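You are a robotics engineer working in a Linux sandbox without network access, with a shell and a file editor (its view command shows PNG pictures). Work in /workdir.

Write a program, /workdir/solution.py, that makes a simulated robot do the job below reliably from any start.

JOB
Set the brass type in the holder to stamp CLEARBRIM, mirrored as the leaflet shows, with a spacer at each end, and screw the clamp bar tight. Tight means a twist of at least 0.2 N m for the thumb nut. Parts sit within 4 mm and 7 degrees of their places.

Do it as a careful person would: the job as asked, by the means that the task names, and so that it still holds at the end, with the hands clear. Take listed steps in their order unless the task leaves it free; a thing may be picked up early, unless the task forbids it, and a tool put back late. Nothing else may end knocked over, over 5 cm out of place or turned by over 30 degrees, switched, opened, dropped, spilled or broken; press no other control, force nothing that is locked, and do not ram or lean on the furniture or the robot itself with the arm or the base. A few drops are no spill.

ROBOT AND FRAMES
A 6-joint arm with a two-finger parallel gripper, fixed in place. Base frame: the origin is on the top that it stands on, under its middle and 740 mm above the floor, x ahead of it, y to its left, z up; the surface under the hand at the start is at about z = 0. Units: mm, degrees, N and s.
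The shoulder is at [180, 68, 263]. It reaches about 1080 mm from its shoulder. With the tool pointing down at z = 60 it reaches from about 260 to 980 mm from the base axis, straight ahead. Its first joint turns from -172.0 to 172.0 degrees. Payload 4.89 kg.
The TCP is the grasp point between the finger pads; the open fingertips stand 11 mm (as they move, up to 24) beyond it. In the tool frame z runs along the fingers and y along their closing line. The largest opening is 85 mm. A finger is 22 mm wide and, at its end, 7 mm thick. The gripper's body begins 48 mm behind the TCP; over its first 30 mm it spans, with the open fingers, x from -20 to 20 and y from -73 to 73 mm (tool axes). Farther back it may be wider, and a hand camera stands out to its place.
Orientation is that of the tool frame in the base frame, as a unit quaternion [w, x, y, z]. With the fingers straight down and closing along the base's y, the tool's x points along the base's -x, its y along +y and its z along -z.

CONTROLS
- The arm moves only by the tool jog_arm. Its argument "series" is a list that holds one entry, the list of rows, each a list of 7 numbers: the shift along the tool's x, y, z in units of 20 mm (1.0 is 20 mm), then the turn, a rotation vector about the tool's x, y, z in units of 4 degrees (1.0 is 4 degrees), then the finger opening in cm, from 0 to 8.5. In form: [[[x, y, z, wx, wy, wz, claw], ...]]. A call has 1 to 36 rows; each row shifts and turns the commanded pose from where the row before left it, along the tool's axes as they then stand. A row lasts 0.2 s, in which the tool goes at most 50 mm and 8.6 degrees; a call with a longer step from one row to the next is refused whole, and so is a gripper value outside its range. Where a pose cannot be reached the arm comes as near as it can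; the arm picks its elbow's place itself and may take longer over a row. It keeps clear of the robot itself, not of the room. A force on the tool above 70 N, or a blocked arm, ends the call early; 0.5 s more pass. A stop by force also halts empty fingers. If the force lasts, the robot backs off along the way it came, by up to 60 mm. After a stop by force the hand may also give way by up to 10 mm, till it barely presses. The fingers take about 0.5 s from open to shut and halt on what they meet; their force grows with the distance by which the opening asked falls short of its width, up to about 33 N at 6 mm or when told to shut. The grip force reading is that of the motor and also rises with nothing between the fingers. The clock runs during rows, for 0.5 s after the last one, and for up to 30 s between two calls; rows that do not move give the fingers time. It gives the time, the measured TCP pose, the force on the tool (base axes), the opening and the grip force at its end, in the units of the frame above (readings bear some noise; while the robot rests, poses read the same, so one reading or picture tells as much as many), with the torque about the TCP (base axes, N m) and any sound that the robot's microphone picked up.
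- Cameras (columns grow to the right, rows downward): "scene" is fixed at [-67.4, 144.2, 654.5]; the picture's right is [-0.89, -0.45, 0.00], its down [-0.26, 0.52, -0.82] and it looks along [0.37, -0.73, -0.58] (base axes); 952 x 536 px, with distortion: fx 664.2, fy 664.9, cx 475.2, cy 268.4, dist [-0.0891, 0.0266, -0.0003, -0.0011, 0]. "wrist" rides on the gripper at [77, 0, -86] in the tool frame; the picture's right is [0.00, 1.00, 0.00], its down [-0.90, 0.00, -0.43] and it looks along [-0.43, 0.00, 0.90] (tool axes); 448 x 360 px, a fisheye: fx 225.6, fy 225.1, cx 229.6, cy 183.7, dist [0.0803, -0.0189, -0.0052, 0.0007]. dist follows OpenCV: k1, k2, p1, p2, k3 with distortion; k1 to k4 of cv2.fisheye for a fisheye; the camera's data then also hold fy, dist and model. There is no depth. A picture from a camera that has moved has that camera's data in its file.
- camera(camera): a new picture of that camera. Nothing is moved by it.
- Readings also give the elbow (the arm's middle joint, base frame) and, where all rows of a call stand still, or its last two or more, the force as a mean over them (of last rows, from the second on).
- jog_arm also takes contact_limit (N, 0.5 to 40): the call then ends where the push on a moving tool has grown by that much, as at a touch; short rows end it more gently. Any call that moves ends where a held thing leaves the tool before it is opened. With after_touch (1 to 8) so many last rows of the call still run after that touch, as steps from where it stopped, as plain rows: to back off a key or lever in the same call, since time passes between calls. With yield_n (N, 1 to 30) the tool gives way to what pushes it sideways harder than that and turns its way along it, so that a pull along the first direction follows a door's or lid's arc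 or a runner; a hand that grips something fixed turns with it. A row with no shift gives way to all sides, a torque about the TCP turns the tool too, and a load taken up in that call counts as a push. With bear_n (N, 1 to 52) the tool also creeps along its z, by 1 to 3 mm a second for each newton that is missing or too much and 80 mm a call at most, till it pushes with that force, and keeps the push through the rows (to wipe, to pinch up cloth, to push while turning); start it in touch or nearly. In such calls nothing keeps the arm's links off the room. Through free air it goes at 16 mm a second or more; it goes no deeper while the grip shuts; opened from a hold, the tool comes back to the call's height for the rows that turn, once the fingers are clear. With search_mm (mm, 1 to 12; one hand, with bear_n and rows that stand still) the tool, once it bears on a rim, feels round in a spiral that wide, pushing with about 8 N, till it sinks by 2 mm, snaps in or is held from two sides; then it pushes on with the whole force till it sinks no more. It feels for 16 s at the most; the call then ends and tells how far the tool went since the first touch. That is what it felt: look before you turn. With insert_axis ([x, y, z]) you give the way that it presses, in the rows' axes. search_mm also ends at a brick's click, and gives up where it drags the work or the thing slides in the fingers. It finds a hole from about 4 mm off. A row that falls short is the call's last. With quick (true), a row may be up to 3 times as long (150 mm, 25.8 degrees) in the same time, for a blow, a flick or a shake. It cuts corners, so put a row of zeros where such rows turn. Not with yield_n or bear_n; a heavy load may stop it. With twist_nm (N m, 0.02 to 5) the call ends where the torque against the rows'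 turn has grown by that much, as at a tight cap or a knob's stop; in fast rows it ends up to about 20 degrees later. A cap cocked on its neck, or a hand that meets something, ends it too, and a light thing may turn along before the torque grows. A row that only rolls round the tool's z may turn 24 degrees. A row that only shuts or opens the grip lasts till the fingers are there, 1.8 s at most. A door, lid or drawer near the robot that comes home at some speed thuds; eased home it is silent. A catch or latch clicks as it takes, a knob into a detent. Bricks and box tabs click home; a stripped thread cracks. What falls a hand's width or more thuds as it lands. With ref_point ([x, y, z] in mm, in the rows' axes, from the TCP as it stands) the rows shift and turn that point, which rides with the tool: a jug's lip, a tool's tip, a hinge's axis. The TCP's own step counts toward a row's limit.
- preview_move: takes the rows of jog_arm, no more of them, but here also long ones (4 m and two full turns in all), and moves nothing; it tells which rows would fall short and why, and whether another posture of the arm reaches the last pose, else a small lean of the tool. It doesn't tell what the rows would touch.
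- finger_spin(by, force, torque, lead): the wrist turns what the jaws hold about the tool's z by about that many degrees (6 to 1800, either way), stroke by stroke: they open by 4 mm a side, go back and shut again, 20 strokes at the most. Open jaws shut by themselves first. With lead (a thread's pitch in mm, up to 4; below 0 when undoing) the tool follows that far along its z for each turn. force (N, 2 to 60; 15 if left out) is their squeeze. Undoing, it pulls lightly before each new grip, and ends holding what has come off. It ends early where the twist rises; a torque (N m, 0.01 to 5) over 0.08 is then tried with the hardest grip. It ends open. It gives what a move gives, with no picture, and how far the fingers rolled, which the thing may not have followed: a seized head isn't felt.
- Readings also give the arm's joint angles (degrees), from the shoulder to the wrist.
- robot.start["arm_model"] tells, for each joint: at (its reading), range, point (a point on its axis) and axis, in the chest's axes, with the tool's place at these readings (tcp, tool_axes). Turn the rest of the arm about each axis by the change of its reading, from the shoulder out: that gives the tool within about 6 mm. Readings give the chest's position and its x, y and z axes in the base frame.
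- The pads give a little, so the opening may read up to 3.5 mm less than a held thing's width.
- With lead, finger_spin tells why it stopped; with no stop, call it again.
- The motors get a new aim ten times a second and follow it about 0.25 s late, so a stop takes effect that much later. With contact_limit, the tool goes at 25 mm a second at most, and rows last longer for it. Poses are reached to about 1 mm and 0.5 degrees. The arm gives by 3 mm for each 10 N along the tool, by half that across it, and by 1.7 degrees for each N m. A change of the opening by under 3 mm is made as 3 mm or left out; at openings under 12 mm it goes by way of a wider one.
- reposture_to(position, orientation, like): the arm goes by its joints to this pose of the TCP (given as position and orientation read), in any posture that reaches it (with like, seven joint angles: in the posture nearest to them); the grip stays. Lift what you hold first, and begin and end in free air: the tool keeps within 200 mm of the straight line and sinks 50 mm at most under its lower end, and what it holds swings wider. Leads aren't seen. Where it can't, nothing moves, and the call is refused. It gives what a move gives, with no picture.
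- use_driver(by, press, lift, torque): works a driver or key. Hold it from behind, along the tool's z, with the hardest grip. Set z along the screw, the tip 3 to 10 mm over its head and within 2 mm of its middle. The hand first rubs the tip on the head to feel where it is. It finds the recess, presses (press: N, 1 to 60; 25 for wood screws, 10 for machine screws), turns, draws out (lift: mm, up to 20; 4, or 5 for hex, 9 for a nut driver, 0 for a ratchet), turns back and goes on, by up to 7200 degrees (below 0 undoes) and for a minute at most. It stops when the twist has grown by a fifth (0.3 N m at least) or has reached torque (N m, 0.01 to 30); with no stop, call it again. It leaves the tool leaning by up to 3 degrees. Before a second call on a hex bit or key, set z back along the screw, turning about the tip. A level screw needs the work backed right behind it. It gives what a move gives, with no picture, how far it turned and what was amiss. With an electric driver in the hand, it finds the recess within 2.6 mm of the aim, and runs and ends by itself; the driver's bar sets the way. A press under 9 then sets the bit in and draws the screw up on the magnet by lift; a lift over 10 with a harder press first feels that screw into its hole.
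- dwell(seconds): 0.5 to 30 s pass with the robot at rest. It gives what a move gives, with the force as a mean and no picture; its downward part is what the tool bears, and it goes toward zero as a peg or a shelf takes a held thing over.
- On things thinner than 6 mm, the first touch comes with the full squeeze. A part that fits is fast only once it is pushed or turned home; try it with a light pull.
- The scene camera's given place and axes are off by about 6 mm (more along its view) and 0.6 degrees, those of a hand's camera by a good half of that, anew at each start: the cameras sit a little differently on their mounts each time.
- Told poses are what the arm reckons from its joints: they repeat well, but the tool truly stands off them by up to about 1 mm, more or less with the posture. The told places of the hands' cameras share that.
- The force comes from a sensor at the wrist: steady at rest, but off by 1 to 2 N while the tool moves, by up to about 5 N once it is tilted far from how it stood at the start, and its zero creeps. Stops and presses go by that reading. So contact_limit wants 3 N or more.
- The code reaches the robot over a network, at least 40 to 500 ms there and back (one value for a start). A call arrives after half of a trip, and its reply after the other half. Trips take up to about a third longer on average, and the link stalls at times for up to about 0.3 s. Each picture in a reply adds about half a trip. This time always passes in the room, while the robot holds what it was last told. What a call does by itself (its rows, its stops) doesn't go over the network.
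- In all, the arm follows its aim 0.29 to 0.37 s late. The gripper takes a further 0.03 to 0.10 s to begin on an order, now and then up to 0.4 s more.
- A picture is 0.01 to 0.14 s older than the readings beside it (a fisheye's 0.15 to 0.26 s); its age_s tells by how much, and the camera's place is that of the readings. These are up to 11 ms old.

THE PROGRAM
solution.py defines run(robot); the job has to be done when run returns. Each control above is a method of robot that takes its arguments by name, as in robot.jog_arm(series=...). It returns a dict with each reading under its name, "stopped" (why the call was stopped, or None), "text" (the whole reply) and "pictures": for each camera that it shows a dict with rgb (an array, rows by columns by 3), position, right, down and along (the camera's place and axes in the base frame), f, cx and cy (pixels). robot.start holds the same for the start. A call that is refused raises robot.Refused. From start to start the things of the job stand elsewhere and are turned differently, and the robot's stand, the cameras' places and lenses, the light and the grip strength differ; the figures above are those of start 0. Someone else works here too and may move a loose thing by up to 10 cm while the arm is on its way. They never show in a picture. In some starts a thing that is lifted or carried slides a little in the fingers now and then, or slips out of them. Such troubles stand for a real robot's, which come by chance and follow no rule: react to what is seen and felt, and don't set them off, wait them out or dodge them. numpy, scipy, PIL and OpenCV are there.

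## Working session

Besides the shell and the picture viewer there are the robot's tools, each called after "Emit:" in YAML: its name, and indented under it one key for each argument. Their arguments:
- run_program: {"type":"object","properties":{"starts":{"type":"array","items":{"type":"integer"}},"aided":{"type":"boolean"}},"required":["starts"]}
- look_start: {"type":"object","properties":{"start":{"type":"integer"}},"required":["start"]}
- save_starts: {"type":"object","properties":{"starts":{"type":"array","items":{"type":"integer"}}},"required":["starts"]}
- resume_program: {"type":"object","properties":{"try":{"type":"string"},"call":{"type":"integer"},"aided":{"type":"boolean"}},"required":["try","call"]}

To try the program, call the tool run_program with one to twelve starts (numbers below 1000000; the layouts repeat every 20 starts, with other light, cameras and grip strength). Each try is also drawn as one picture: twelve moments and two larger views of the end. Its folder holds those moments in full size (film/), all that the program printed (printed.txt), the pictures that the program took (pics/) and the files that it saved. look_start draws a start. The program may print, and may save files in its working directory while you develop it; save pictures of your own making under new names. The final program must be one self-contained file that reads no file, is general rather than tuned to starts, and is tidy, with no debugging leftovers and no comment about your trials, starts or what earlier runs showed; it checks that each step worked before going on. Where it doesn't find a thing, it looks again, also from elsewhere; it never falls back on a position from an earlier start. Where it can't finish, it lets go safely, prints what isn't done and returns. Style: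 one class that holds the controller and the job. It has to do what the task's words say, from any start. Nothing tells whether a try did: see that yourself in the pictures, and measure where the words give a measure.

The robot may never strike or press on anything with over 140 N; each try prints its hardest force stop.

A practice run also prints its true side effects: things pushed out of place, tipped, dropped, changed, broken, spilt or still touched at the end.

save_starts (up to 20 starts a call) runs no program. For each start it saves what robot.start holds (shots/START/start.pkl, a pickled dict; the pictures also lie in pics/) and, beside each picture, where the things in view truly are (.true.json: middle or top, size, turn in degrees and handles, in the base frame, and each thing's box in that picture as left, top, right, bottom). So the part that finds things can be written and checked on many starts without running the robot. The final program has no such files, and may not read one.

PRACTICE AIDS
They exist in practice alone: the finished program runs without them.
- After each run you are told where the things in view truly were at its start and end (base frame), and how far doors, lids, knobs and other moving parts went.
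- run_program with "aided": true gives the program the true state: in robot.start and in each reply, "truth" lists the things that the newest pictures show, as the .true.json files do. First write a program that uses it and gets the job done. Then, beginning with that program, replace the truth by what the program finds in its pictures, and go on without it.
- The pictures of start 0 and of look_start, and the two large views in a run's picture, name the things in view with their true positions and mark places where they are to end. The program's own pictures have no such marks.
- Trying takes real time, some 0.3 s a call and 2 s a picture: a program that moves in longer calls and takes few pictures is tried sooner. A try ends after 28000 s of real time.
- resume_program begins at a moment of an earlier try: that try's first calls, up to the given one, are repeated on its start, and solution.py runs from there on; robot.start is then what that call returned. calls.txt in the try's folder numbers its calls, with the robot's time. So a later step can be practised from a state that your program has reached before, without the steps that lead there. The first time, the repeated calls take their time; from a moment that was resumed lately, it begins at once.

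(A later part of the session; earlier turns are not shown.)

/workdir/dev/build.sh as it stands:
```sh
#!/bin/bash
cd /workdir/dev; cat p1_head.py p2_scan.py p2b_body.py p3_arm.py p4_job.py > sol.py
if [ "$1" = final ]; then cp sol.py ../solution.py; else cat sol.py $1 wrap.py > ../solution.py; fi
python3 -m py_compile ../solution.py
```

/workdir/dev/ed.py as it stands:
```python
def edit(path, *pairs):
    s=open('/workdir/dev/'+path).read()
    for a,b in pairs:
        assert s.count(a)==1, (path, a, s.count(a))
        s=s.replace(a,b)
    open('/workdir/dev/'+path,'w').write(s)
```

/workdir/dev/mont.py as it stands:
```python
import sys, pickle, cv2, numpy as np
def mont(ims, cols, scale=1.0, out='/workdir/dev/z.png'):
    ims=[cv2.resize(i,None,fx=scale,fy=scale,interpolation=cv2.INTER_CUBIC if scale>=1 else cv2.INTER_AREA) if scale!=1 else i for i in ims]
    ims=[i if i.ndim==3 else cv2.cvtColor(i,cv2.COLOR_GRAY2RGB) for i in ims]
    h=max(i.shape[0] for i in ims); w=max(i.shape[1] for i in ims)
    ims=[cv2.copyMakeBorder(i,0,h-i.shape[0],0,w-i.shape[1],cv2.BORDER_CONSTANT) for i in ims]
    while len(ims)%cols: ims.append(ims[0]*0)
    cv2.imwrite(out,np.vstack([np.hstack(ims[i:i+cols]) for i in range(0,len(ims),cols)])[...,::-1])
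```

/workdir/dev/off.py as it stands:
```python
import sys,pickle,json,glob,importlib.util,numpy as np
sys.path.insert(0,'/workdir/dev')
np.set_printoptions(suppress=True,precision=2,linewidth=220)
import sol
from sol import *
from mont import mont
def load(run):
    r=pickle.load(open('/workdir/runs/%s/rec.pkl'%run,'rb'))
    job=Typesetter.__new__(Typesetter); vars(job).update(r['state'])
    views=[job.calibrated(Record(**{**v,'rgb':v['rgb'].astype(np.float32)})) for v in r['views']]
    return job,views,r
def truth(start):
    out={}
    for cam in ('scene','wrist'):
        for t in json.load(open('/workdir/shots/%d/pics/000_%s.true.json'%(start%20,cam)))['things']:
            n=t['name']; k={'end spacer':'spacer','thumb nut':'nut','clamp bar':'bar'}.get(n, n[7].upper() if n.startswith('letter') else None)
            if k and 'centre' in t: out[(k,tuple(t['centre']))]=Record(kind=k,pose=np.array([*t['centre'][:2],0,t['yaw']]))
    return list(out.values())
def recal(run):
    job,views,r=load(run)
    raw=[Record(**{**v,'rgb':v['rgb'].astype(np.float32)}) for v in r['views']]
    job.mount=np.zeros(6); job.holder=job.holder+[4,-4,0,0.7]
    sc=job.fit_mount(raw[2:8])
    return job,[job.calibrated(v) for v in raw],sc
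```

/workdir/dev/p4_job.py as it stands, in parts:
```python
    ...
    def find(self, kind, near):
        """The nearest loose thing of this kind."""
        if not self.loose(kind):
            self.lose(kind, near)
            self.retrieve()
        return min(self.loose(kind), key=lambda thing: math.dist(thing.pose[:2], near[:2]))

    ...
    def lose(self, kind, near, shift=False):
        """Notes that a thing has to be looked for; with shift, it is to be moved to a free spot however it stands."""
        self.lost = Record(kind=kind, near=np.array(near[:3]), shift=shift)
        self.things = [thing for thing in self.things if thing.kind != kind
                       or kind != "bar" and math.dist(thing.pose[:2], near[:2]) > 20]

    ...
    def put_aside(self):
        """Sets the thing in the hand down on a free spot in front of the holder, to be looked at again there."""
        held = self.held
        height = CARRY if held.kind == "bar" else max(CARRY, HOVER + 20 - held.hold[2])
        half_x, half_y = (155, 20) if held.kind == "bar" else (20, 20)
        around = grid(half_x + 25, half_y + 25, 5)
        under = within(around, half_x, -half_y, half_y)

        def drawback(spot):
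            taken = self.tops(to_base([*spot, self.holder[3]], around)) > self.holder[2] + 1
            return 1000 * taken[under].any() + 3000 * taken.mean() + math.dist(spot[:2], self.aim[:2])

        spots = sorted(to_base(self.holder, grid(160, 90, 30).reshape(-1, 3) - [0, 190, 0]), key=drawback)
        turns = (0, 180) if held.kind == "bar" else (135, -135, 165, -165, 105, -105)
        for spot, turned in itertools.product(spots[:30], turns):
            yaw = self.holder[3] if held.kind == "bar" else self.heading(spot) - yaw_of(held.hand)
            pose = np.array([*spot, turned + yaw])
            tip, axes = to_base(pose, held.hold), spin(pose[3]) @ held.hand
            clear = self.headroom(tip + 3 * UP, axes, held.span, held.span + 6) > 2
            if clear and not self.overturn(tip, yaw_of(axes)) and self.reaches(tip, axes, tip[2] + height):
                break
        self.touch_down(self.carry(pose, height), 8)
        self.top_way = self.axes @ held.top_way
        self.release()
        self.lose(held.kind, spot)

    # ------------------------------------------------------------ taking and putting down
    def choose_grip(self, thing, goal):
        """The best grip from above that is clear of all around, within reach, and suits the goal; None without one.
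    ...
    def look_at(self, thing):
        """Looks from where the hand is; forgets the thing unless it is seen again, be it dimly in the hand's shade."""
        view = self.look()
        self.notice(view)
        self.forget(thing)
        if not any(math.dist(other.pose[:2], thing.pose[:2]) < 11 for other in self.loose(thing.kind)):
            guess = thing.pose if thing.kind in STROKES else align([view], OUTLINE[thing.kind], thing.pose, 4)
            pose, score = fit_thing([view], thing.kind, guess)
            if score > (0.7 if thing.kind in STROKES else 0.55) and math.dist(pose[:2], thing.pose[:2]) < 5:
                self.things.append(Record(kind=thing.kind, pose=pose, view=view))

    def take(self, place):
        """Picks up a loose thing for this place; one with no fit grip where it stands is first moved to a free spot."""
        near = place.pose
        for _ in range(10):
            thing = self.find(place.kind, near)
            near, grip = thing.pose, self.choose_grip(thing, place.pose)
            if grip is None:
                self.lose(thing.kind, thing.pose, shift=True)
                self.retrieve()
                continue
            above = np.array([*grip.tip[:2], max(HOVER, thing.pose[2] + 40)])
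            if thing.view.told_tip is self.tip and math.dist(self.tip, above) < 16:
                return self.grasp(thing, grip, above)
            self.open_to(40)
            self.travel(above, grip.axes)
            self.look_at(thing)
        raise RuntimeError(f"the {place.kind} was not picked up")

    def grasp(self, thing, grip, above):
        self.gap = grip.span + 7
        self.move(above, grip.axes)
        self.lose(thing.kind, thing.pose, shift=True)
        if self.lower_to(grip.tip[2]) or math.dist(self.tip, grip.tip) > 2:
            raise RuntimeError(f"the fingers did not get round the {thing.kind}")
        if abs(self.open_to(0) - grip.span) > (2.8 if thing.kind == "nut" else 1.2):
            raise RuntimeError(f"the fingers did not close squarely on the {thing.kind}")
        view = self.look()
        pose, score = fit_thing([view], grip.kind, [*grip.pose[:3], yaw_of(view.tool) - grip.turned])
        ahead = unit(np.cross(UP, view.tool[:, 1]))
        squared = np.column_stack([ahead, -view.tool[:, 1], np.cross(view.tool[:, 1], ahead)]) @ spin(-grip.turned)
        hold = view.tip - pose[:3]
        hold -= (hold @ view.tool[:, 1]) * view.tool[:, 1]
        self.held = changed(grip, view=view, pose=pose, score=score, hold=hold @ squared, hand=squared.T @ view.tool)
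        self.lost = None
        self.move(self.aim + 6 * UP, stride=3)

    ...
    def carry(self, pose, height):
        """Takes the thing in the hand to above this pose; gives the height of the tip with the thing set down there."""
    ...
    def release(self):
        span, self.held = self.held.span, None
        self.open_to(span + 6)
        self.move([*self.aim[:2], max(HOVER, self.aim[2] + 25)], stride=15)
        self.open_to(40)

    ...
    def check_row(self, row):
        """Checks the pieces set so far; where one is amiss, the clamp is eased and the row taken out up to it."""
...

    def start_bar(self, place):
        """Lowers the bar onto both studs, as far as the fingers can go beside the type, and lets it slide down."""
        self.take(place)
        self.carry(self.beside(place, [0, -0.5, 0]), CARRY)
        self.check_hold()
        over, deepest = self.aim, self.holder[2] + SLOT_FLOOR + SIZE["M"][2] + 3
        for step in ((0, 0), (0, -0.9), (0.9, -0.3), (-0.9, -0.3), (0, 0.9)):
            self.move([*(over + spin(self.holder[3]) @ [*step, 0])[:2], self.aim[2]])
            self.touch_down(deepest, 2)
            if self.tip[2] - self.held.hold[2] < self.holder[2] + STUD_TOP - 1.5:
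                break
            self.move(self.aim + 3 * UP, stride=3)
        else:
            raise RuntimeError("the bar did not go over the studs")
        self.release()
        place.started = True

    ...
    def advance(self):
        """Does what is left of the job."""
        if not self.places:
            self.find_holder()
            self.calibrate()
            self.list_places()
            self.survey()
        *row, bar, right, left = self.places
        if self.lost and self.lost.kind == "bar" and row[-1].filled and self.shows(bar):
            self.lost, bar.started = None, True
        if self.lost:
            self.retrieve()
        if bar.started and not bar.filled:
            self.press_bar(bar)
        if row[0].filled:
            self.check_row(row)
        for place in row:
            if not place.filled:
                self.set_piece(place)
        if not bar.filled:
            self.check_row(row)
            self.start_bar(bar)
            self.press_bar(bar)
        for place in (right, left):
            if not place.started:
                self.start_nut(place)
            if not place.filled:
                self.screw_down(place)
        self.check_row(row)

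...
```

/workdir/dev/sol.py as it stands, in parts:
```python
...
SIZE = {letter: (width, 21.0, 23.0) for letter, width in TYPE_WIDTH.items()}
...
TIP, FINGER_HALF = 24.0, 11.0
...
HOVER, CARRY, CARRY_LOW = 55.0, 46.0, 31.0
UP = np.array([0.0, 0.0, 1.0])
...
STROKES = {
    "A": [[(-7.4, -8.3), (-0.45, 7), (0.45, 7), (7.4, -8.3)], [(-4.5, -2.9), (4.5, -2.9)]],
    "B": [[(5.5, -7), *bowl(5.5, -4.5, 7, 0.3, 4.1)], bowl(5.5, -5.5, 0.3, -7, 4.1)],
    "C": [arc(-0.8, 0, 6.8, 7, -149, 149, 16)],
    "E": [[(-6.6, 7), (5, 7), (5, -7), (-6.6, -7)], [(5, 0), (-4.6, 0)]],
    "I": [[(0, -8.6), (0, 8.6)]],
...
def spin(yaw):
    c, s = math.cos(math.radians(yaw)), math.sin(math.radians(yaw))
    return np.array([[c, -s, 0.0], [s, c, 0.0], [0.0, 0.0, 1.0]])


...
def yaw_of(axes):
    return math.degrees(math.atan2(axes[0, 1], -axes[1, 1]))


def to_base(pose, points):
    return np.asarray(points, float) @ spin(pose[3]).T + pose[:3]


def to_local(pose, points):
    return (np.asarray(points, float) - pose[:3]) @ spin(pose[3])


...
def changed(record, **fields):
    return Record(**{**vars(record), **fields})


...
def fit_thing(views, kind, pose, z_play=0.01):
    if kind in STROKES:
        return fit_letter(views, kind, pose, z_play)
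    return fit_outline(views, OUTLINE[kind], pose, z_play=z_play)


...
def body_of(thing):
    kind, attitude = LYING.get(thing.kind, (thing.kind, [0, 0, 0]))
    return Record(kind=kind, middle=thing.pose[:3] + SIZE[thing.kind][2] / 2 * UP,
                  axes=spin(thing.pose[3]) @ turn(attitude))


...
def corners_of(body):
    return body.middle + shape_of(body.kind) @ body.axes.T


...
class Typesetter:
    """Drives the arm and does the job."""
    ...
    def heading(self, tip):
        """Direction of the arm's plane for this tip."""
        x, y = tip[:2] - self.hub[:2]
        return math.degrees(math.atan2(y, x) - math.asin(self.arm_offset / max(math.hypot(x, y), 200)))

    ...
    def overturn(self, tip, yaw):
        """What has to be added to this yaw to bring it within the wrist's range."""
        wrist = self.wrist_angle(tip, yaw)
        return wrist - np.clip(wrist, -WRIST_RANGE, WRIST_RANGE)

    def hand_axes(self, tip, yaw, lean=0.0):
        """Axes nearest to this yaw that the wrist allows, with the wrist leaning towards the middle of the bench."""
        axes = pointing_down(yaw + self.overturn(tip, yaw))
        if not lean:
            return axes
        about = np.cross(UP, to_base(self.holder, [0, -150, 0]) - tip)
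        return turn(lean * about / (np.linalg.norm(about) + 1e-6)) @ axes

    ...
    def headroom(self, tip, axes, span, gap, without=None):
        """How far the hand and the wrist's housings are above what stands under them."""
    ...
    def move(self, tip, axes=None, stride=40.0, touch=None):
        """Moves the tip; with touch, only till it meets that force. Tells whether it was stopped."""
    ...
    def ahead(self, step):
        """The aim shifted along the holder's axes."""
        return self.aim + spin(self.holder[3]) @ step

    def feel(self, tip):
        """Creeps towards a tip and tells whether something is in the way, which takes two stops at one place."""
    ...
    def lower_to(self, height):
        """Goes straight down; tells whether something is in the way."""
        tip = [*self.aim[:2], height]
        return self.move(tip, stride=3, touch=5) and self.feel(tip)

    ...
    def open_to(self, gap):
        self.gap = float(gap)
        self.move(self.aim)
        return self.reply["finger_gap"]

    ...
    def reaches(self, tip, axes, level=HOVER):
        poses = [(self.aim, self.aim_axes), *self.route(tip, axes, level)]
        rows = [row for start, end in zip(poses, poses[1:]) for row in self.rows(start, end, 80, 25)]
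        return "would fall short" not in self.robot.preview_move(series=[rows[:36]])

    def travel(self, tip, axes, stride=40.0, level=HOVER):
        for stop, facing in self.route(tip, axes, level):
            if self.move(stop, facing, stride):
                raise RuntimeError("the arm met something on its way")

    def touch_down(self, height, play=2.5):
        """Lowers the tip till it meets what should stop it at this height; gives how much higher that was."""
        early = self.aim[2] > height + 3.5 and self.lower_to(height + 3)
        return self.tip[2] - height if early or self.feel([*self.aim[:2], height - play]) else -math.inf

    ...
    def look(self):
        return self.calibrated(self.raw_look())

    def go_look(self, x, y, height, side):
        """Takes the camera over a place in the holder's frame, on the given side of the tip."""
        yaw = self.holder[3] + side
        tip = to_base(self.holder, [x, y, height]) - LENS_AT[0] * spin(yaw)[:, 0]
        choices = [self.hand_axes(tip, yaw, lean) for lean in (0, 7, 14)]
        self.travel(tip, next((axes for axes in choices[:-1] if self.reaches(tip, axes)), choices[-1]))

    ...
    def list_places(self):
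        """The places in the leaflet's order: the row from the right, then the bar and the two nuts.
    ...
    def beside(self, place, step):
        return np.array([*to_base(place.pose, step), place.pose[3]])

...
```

```bash
cd /workdir/dev; cat > e6.py <<'EOF'
from ed import edit
edit('p4_job.py',
('''            if score > (0.7 if thing.kind in STROKES else 0.55) and math.dist(pose[:2], thing.pose[:2]) < 5:
''','''            if score > (0.45 if thing.kind in STROKES else 0.55) and math.dist(pose[:2], thing.pose[:2]) < 5 * score:
'''),
('''        """Picks up a loose thing for this place; one with no fit grip where it stands is first moved to a free spot."""
        near = place.pose
        for _ in range(10):
            thing = self.find(place.kind, near)
            near, grip = thing.pose, self.choose_grip(thing, place.pose)
            if grip is None:
''','''        """Picks up a loose thing for this place; one that is hard to grip or to see is first moved to a free spot."""
        near = place.pose
        for attempt in range(10):
            thing = self.find(place.kind, near)
            near, grip = thing.pose, self.choose_grip(thing, place.pose)
            if grip is None or attempt == 5:
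'''),
('''        for spot, turned in itertools.product(spots[:30], turns):
            yaw = self.holder[3] if held.kind == "bar" else self.heading(spot) - yaw_of(held.hand)
            pose = np.array([*spot, turned + yaw])
            tip, axes = to_base(pose, held.hold), spin(pose[3]) @ held.hand
            clear = self.headroom(tip + 3 * UP, axes, held.span, held.span + 6) > 2
            if clear and not self.overturn(tip, yaw_of(axes)) and self.reaches(tip, axes, tip[2] + height):
                break
        self.touch_down(self.carry(pose, height), 8)
        self.top_way = self.axes @ held.top_way
        self.release()
        self.lose(held.kind, spot)
''','''        goal = np.array([*spots[0], self.holder[3]])
        for spot, turned in itertools.product(spots[:30], turns):
            yaw = self.holder[3] if held.kind == "bar" else self.heading(spot) - yaw_of(held.hand)
            pose = np.array([*spot, turned + yaw])
            tip, axes = to_base(pose, held.hold), spin(pose[3]) @ held.hand
            clear = self.headroom(tip + 3 * UP, axes, held.span, held.span + 6) > 2
            if clear and not self.overturn(tip, yaw_of(axes)):
                goal = pose
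                if self.reaches(tip, axes, tip[2] + height):
                    break
        self.touch_down(self.carry(goal, height), 8)
        self.top_way = self.axes @ held.top_way
        self.release()
        self.lose(held.kind, goal)
'''),
('''    def start_bar(self, place):
''','''    def square_up(self, row):
        """Pushes pieces that stand out of the row back against the wall, with the edge of the shut fingers."""
        self.go_look(0, -10, 100, -90)
        view = self.look()
        seen = [Record(kind=place.kind, pose=fit_thing([view], place.kind, place.pose)[0]) for place in row]
        fronts = np.array([to_local(self.holder, corners_of(body_of(thing)))[:, 1].min() for thing in seen])
        for place, out in zip(row, np.median(fronts) - fronts):
            if 1 < out < 5:
                before = to_base(place.pose, [0, -SIZE[place.kind][1] / 2 - FINGER_HALF - 8, 3])
                self.travel([*before[:2], HOVER], self.hand_axes(before, self.holder[3] - 90))
                self.open_to(0)
                if not self.lower_to(before[2]):
                    self.feel(self.ahead([0, 11, 0]))
                    self.move(before)
                self.move([*before[:2], HOVER], stride=15)
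                self.open_to(40)

    def start_bar(self, place):
'''),
('''        if not bar.filled:
            self.check_row(row)
''','''        if not bar.filled:
            self.square_up(row)
            self.check_row(row)
'''))
EOF
python3 e6.py; awk 'length>120' p*.py
cat > x_f.py <<'EOF'
MAXCALLS=2000
_sq = Typesetter.square_up
def square_up(self, row):
    if not getattr(self, 'shoved', 0):
        self.shoved = 1
        for i, dx, far in ((6, 0, 2.2), (9, -9, 2.5), (2, 0, 3.2)):
            p = row[i]
            b = to_base(p.pose, [dx, 10.5 + 11 + 4, 11]); self.travel([*b[:2], HOVER], self.hand_axes(b, self.holder[3] - 90))
            self.open_to(0); self.lower_to(b[2]); self.move(self.ahead([0, -4 - far, 0]), stride=0.5); self.move(b); self.move([*b[:2], HOVER]); self.open_to(40)
    def fronts():
        self.go_look(0, -10, 100, -90); view = self.look()
        seen = [Record(kind=place.kind, pose=fit_thing([view], place.kind, place.pose)[0]) for place in row]
        f = np.array([to_local(self.holder, corners_of(body_of(thing)))[:, 1].min() for thing in seen]); print('fronts', (np.median(f) - f).round(1))
    fronts(); _sq(self, row); fronts()
Typesetter.square_up = square_up
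EOF
./build.sh x_f.py
```

```text
(no output)
```

Emit:
run_program:
  starts: [153,142]

```text
start 153: the program ran to its end; ended at 3324 s after 1844 calls; force stops 0; side effects: none; picture: runs/043_start153/film.png
truly, at the start (base frame, mm): end spacer middle [817.0, -368.0, 10.0], turned -46.0 degrees; letter c type middle [270.0, -312.0, 12.0], turned -80.0 degrees; letter l type middle [705.0, -267.0, 12.0], turned 12.0 degrees; letter e type middle [747.0, -334.0, 12.0], turned 7.0 degrees; letter a type middle [583.0, -453.0, 12.0], turned 8.0 degrees; letter r type middle [322.0, -152.0, 12.0], turned -5.0 degrees; letter b type middle [547.0, -210.0, 12.0], turned 98.0 degrees; letter r type middle [231.0, -205.0, 12.0], turned -52.0 degrees; letter i type middle [701.0, -177.0, 12.0], turned 76.0 degrees; letter m type middle [511.0, -155.0, 12.0], turned 100.0 degrees; end spacer middle [162.0, -327.0, 10.0], turned 170.0 degrees; clamp bar middle [370.0, -59.0, 6.0], turned 159.0 degrees; thumb nut middle [317.0, -391.0, 7.0], turned -4.0 degrees; thumb nut middle [476.0, -395.0, 7.0], turned 70.0 degrees; proof card middle [270.0, -509.0, 72.0], turned -180.0 degrees; letter t type middle [275.0, -245.0, 12.0], turned -180.0 degrees
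truly, at the end (base frame, mm): end spacer middle [584.0, -290.0, 28.0], turned 0.0 degrees; letter c type middle [430.0, -290.0, 30.0], turned -180.0 degrees; letter l type middle [447.0, -290.0, 30.0], turned -180.0 degrees; letter e type middle [462.0, -290.0, 30.0], turned -180.0 degrees; letter a type middle [480.0, -290.0, 30.0], turned 180.0 degrees; letter r type middle [533.0, -290.0, 30.0], turned 180.0 degrees; letter b type middle [516.0, -290.0, 30.0], turned 180.0 degrees; letter r type middle [499.0, -290.0, 30.0], turned 180.0 degrees; letter i type middle [547.0, -290.0, 30.0], turned 180.0 degrees; letter m type middle [565.0, -290.0, 30.0], turned 180.0 degrees; end spacer middle [413.0, -290.0, 28.0], turned 0.0 degrees; clamp bar middle [500.0, -266.0, 20.0], turned 0.0 degrees; thumb nut middle [371.0, -266.0, 32.0], turned -87.0 degrees; thumb nut middle [629.0, -266.0, 32.0], turned -127.0 degrees; letter p type middle [587.0, -185.0, 12.0], turned 176.0 degrees; letter t type middle [275.0, -245.0, 12.0], turned -180.0 degrees
Mishap: the fingers did not get round the E
Mishap: the fingers closed beside the R
fronts [-0.7  0.  -0.4  0.3 -0.3 -0.5  2.   0.1 -0.2  2.   2.2]
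fronts [-0.2  0.5  3.1  0.7  0.1 -0.1 -0.3  0.4  0.  -0.6 -0.3]
Mishap: the L in the row had moved
fronts [-0.1  1.   0.9  0.1  0.2 -0.1  0.   0.1 -0.3 -0.4 -0.1]
fronts [-0.1  0.9  0.9  0.1  0.2 -0.1  0.   0.1 -0.2 -0.3 -0.1]
CLEARBRIM is set and clamped.

start 142: the program ran to its end; ended at 1294 s after 645 calls; force stops 0; side effects: none; picture: runs/043_start142/film.png
truly, at the start (base frame, mm): end spacer middle [772.0, -152.0, 10.0], turned -104.0 degrees; letter c type middle [586.0, -169.0, 12.0], turned -134.0 degrees; letter l type middle [733.0, -127.0, 12.0], turned 90.0 degrees; letter e type middle [708.0, -359.0, 12.0], turned -178.0 degrees; letter a type middle [795.0, -301.0, 12.0], turned -114.0 degrees; letter r type middle [535.0, -128.0, 12.0], turned 149.0 degrees; letter b type middle [637.0, -173.0, 12.0], turned -162.0 degrees; letter r type middle [452.0, -160.0, 12.0], turned -7.0 degrees; letter i type middle [754.0, -286.0, 12.0], turned 157.0 degrees; letter m type middle [580.0, -92.0, 12.0], turned -29.0 degrees; end spacer middle [298.0, -336.0, 10.0], turned 49.0 degrees; clamp bar middle [706.0, 10.0, 6.0], turned 18.0 degrees; thumb nut middle [377.0, -310.0, 7.0], turned 0.0 degrees; thumb nut middle [840.0, -110.0, 7.0], turned 152.0 degrees; proof card middle [370.0, -459.0, 72.0], turned -180.0 degrees; letter t type middle [375.0, -195.0, 12.0], turned -180.0 degrees
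truly, at the end (base frame, mm): end spacer middle [685.0, -240.0, 28.0], turned 180.0 degrees; letter c type middle [530.0, -240.0, 30.0], turned -180.0 degrees; letter l type middle [547.0, -240.0, 30.0], turned -180.0 degrees; letter e type middle [562.0, -240.0, 30.0], turned 180.0 degrees; letter a type middle [580.0, -240.0, 30.0], turned 180.0 degrees; letter r type middle [599.0, -240.0, 30.0], turned 180.0 degrees; letter b type middle [616.0, -240.0, 30.0], turned -180.0 degrees; letter r type middle [633.0, -240.0, 30.0], turned 180.0 degrees; letter i type middle [648.0, -240.0, 30.0], turned 0.0 degrees; letter m type middle [665.0, -240.0, 30.0], turned -180.0 degrees; end spacer middle [513.0, -240.0, 28.0], turned -180.0 degrees; clamp bar middle [600.0, -216.0, 20.0], turned 0.0 degrees; thumb nut middle [471.0, -216.0, 32.0], turned 89.0 degrees; thumb nut middle [729.0, -216.0, 32.0], turned -101.0 degrees; letter p type middle [687.0, -135.0, 12.0], turned 176.0 degrees; leaflet middle [763.0, -500.0, 133.0], turned 179.0 degrees
fronts [-0.4 -0.3  2.3 -0.4 -0.3 -0.1  2.4  0.   0.   1.3  1.6]
fronts [ 0.   0.  -0.  -0.1  0.1  0.2 -0.1  0.3  0.3 -0.4 -0.1]
CLEARBRIM is set and clamped.
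```

```bash
cd /workdir/dev; cat > t30.py <<'EOF'
from off import *
import re
run='043_start153'
job,views,r=load(run); job.list_places()
lines=open('/workdir/runs/%s/log.txt'%run).read().split('\n')
i=next(i for i,l in enumerate(lines) if l.startswith('!! fronts'))
n=next(int(m.group(1)) for l in lines[i::-1] for m in [re.search(r'view (\d+)',l)] if m)
for p in job.places[:11]:
    print(p.kind,[('%.1f %.2f'%(to_local(p.pose,q[:3])[1],s)) for o in (0,2.5) for q,s in [fit_thing([views[n]],p.kind,job.beside(p,[0,-o,0]))]])
EOF
python3 t30.py; L=../runs/043_start153/log.txt; for m in "did not get round the E" "closed beside the R"; do n=$(grep -n "$m" $L | head -1 | cut -d: -f1);  sed -n "1,${n}p" $L | grep -v -E "view [0-9]+$|preview every|^< lose|^> lose" | tail -14 | cut -c1-190; echo; done; grep -c "^> look_at" $L
```

```text
spacer ['-0.1 0.86', '-0.1 0.86']
C ['-0.7 0.97', '-0.7 0.97']
L ['-0.1 0.60', '-3.6 0.97']
E ['-1.1 0.96', '-1.1 0.96']
A ['-0.5 0.97', '-0.5 0.97']
R ['-0.4 0.96', '-0.4 0.96']
B ['-2.7 0.96', '-2.7 0.96']
R ['-0.9 0.97', '-0.9 0.97']
I ['-0.6 0.97', '-0.7 0.97']
M ['-2.6 0.96', '-2.6 0.96']
spacer ['-2.8 0.89', '-2.8 0.89']
> choose_grip [<E [ 747.33 -334.79    0.4     7.06] 0.97> [ 462.42 -290.27   18.2   180.03]] 
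< choose_grip <E [ 747.33 -334.79    0.4     7.06] 180 [ 743.36 -335.28   11.9 ] 5.84> 
   #156 jog_arm t=250 [452.2, -290.2, 79.2] F [0.1, -0.1, -0.9] Tz -0.01 gap 40.0  
   #157 jog_arm t=252 [743.4, -335.6, 77.0] F [-0.2, 0.1, -0.4] Tz -0.02 gap 40.0  
> look_at [<E [ 747.33 -334.79    0.4     7.06] 0.97>] 
< look_at None 
> find [E [ 747.33 -334.79    0.4     7.06]] 
< find <E [ 748.98 -334.6     0.4     6.93] 0.97> 
> choose_grip [<E [ 748.98 -334.6     0.4     6.93] 0.97> [ 462.42 -290.27   18.2   180.03]] 
< choose_grip <E [ 748.98 -334.6     0.4     6.93] 180 [ 745.01 -335.09   11.9 ] 5.75> 
> grasp [<E [ 748.98 -334.6     0.4     6.93] 0.97> <E [ 748.98 -334.6     0.4     6.93] 180 [ 745.01 -335.09   11.9 ] 5.75> [ 745.01 -335.09   55.  ]] 
   #160 jog_arm t=255 [745.1, -335.3, 77.6] F [0.3, -0.1, -0.1] Tz -0.02 gap 27.9  
   #161 jog_arm{'contact_limit': 5} t=259 [745.5, -335.7, 34.0] F [0.2, 0.0, -0.1] Tz 0.01 gap 27.9  
!! Mishap: the fingers did not get round the E

> choose_roll [<R [ 231.25 -204.19   12.4 ] up [0. 0. 1.]>] 
   #408 preview would fall short: row 8 (row 8: the arm would meet the robot
   #409 preview would fall short: row 5 (row 5: the arm would meet the robot
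   #410 preview would fall short: row 4 (row 4: the arm would meet the robot
   #411 preview would fall short: row 11 (row 11: the arm would meet the rob
   #412 preview would fall short: row 5, 6, 7, 8 (row 5: the arm would meet 
< choose_roll <R [ 230.03 -202.61    7.58] 127.83 15 15.00 33 [2.   0.   6.67] -6.37> 
> lift [<R [ 231.25 -204.19   12.4 ] up [0. 0. 1.]> <R [ 230.03 -202.61    7.58] 127.83 15 15.00 33 [2.   0.   6.67] -6.37>] 
   #414 jog_arm t=612 [164.1, -309.1, 98.9] F [0.5, -0.3, -0.6] Tz -0.03 gap 40.4  
   #415 jog_arm t=616 [233.8, -207.6, 98.3] F [0.3, -0.6, -0.5] Tz -0.01 gap 40.4  
   #416 jog_arm t=618 [233.6, -208.1, 98.2] F [0.4, -0.3, -0.6] Tz -0.01 gap 33.1  
   #417 jog_arm{'contact_limit': 5} t=623 [234.2, -208.5, 31.3] F [0.2, -0.3, -0.2] Tz 0.01 gap 33.1  
   #418 jog_arm t=625 [234.2, -208.5, 31.3] F [0.4, -0.1, -0.2] Tz 0.01 gap 0.0  
!! Mishap: the fingers closed beside the R

24
```

```bash
cd /workdir/dev; L=../runs/043_start153/log.txt; n=$(grep -n "closed beside the R" $L | head -1 | cut -d: -f1); sed -n "${n},\$p" $L | grep -m2 -E "^< examine"; grep -h -B3 "did not get round the [A-Z]\|did not get round the spacer\|did not get round the nut" ../runs/03[024]*/log.txt ../runs/040*/log.txt | grep -E "jog_arm.*limit" | cut -c1-150 | head -20; python3 - <<'EOF'
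from ed import edit
edit('p4_job.py',
('''        if self.lower_to(grip.tip[2]) or math.dist(self.tip, grip.tip) > 2:
''','''        if self.lower_to(grip.tip[2]) or math.dist(self.tip, grip.tip) > 3:
'''),
('''        view = self.look()
        seen = [Record(kind=place.kind, pose=fit_thing([view], place.kind, place.pose)[0]) for place in row]
        fronts = np.array([to_local(self.holder, corners_of(body_of(thing)))[:, 1].min() for thing in seen])
''','''        view, fronts = self.look(), []
        for place in row:
            fits = [fit_thing([view], place.kind, self.beside(place, [0, y, 0])) for y in (0, -2.5)]
            seen = changed(place, pose=max(fits, key=lambda fit: fit[1])[0])
            fronts.append(to_local(self.holder, corners_of(body_of(seen)))[:, 1].min())
'''))
EOF
cat > x_g.py <<'EOF'
MAXCALLS=2600
EOF
./build.sh x_g.py; sed -n '/def square_up/,/def start_bar/p' p4_job.py
```

```text
< examine <R [ 287.55 -212.29   12.49] up [ 0.05 -0.02  1.  ]> 
< examine <spacer [ 585.08 -290.56   28.04] up [0. 0. 1.]> 
   #111 jog_arm{'contact_limit': 5} t=210 [718.7, -297.5, 33.3] F [0.1, -0.6, 1.0] Tz 0.01 gap 32.9 stopped in row 20: the force on the tool changed b
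   #112 jog_arm{'contact_limit': 3} t=211 [718.5, -297.6, 33.3] F [0.8, -0.3, 1.3] Tz -0.02 gap 33.1 stopped in row 5: the force on the tool changed b
   #160 jog_arm{'contact_limit': 5} t=298 [718.9, -297.7, 33.3] F [0.1, -0.8, 1.0] Tz 0.0 gap 32.9 stopped in row 20: the force on the tool changed by
   #161 jog_arm{'contact_limit': 3} t=299 [718.9, -297.6, 33.2] F [-0.2, -0.6, 0.8] Tz -0.01 gap 32.9 stopped in row 3: the force on the tool changed 
   #209 jog_arm{'contact_limit': 5} t=384 [718.2, -297.8, 34.0] F [-0.1, -0.5, 0.6] Tz 0.0 gap 26.8 stopped in row 20: the force on the tool changed b
   #210 jog_arm{'contact_limit': 3} t=386 [718.2, -297.8, 34.0] F [-0.1, -0.5, 1.1] Tz -0.01 gap 26.8 stopped in row 5: the force on the tool changed 
   #275 jog_arm{'contact_limit': 5} t=461 [833.0, -227.9, 34.8] F [-0.2, 1.0, 0.2] Tz 0.0 gap 28.5  
   #252 jog_arm{'contact_limit': 5} t=398 [583.6, -115.2, 36.3] F [0.4, 0.3, 0.7] Tz 0.02 gap 28.4 stopped in row 15: the force on the tool changed by
   #253 jog_arm{'contact_limit': 3} t=400 [583.6, -115.1, 36.3] F [0.4, 0.4, 0.8] Tz 0.02 gap 28.4 stopped in row 4: the force on the tool changed by 
   #539 jog_arm{'contact_limit': 5} t=966 [360.1, -309.3, 37.3] F [-0.4, 0.2, 0.5] Tz 0.05 gap 32.4 stopped in row 16: the force on the tool changed b
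   #540 jog_arm{'contact_limit': 3} t=967 [360.0, -309.1, 37.3] F [0.5, -0.9, 0.2] Tz 0.03 gap 32.4 stopped in row 5: the force on the tool changed by
   #112 jog_arm{'contact_limit': 5} t=208 [714.4, -293.0, 37.0] F [-0.1, -0.6, 0.3] Tz 0.01 gap 33.1 stopped in row 24: the force on the tool changed 
   #113 jog_arm{'contact_limit': 3} t=210 [714.3, -293.0, 37.0] F [-0.6, -0.7, -0.3] Tz 0.01 gap 33.1 stopped in row 5: the force on the tool changed 
    def square_up(self, row):
        """Pushes pieces that stand out of the row back against the wall, with the edge of the shut fingers."""
        self.go_look(0, -10, 100, -90)
        view, fronts = self.look(), []
        for place in row:
            fits = [fit_thing([view], place.kind, self.beside(place, [0, y, 0])) for y in (0, -2.5)]
            seen = changed(place, pose=max(fits, key=lambda fit: fit[1])[0])
            fronts.append(to_local(self.holder, corners_of(body_of(seen)))[:, 1].min())
        for place, out in zip(row, np.median(fronts) - fronts):
            if 1 < out < 5:
                before = to_base(place.pose, [0, -SIZE[place.kind][1] / 2 - FINGER_HALF - 8, 3])
                self.travel([*before[:2], HOVER], self.hand_axes(before, self.holder[3] - 90))
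                self.open_to(0)
                if not self.lower_to(before[2]):
                    self.feel(self.ahead([0, 11, 0]))
                    self.move(before)
                self.move([*before[:2], HOVER], stride=15)
                self.open_to(40)

    def start_bar(self, place):
```

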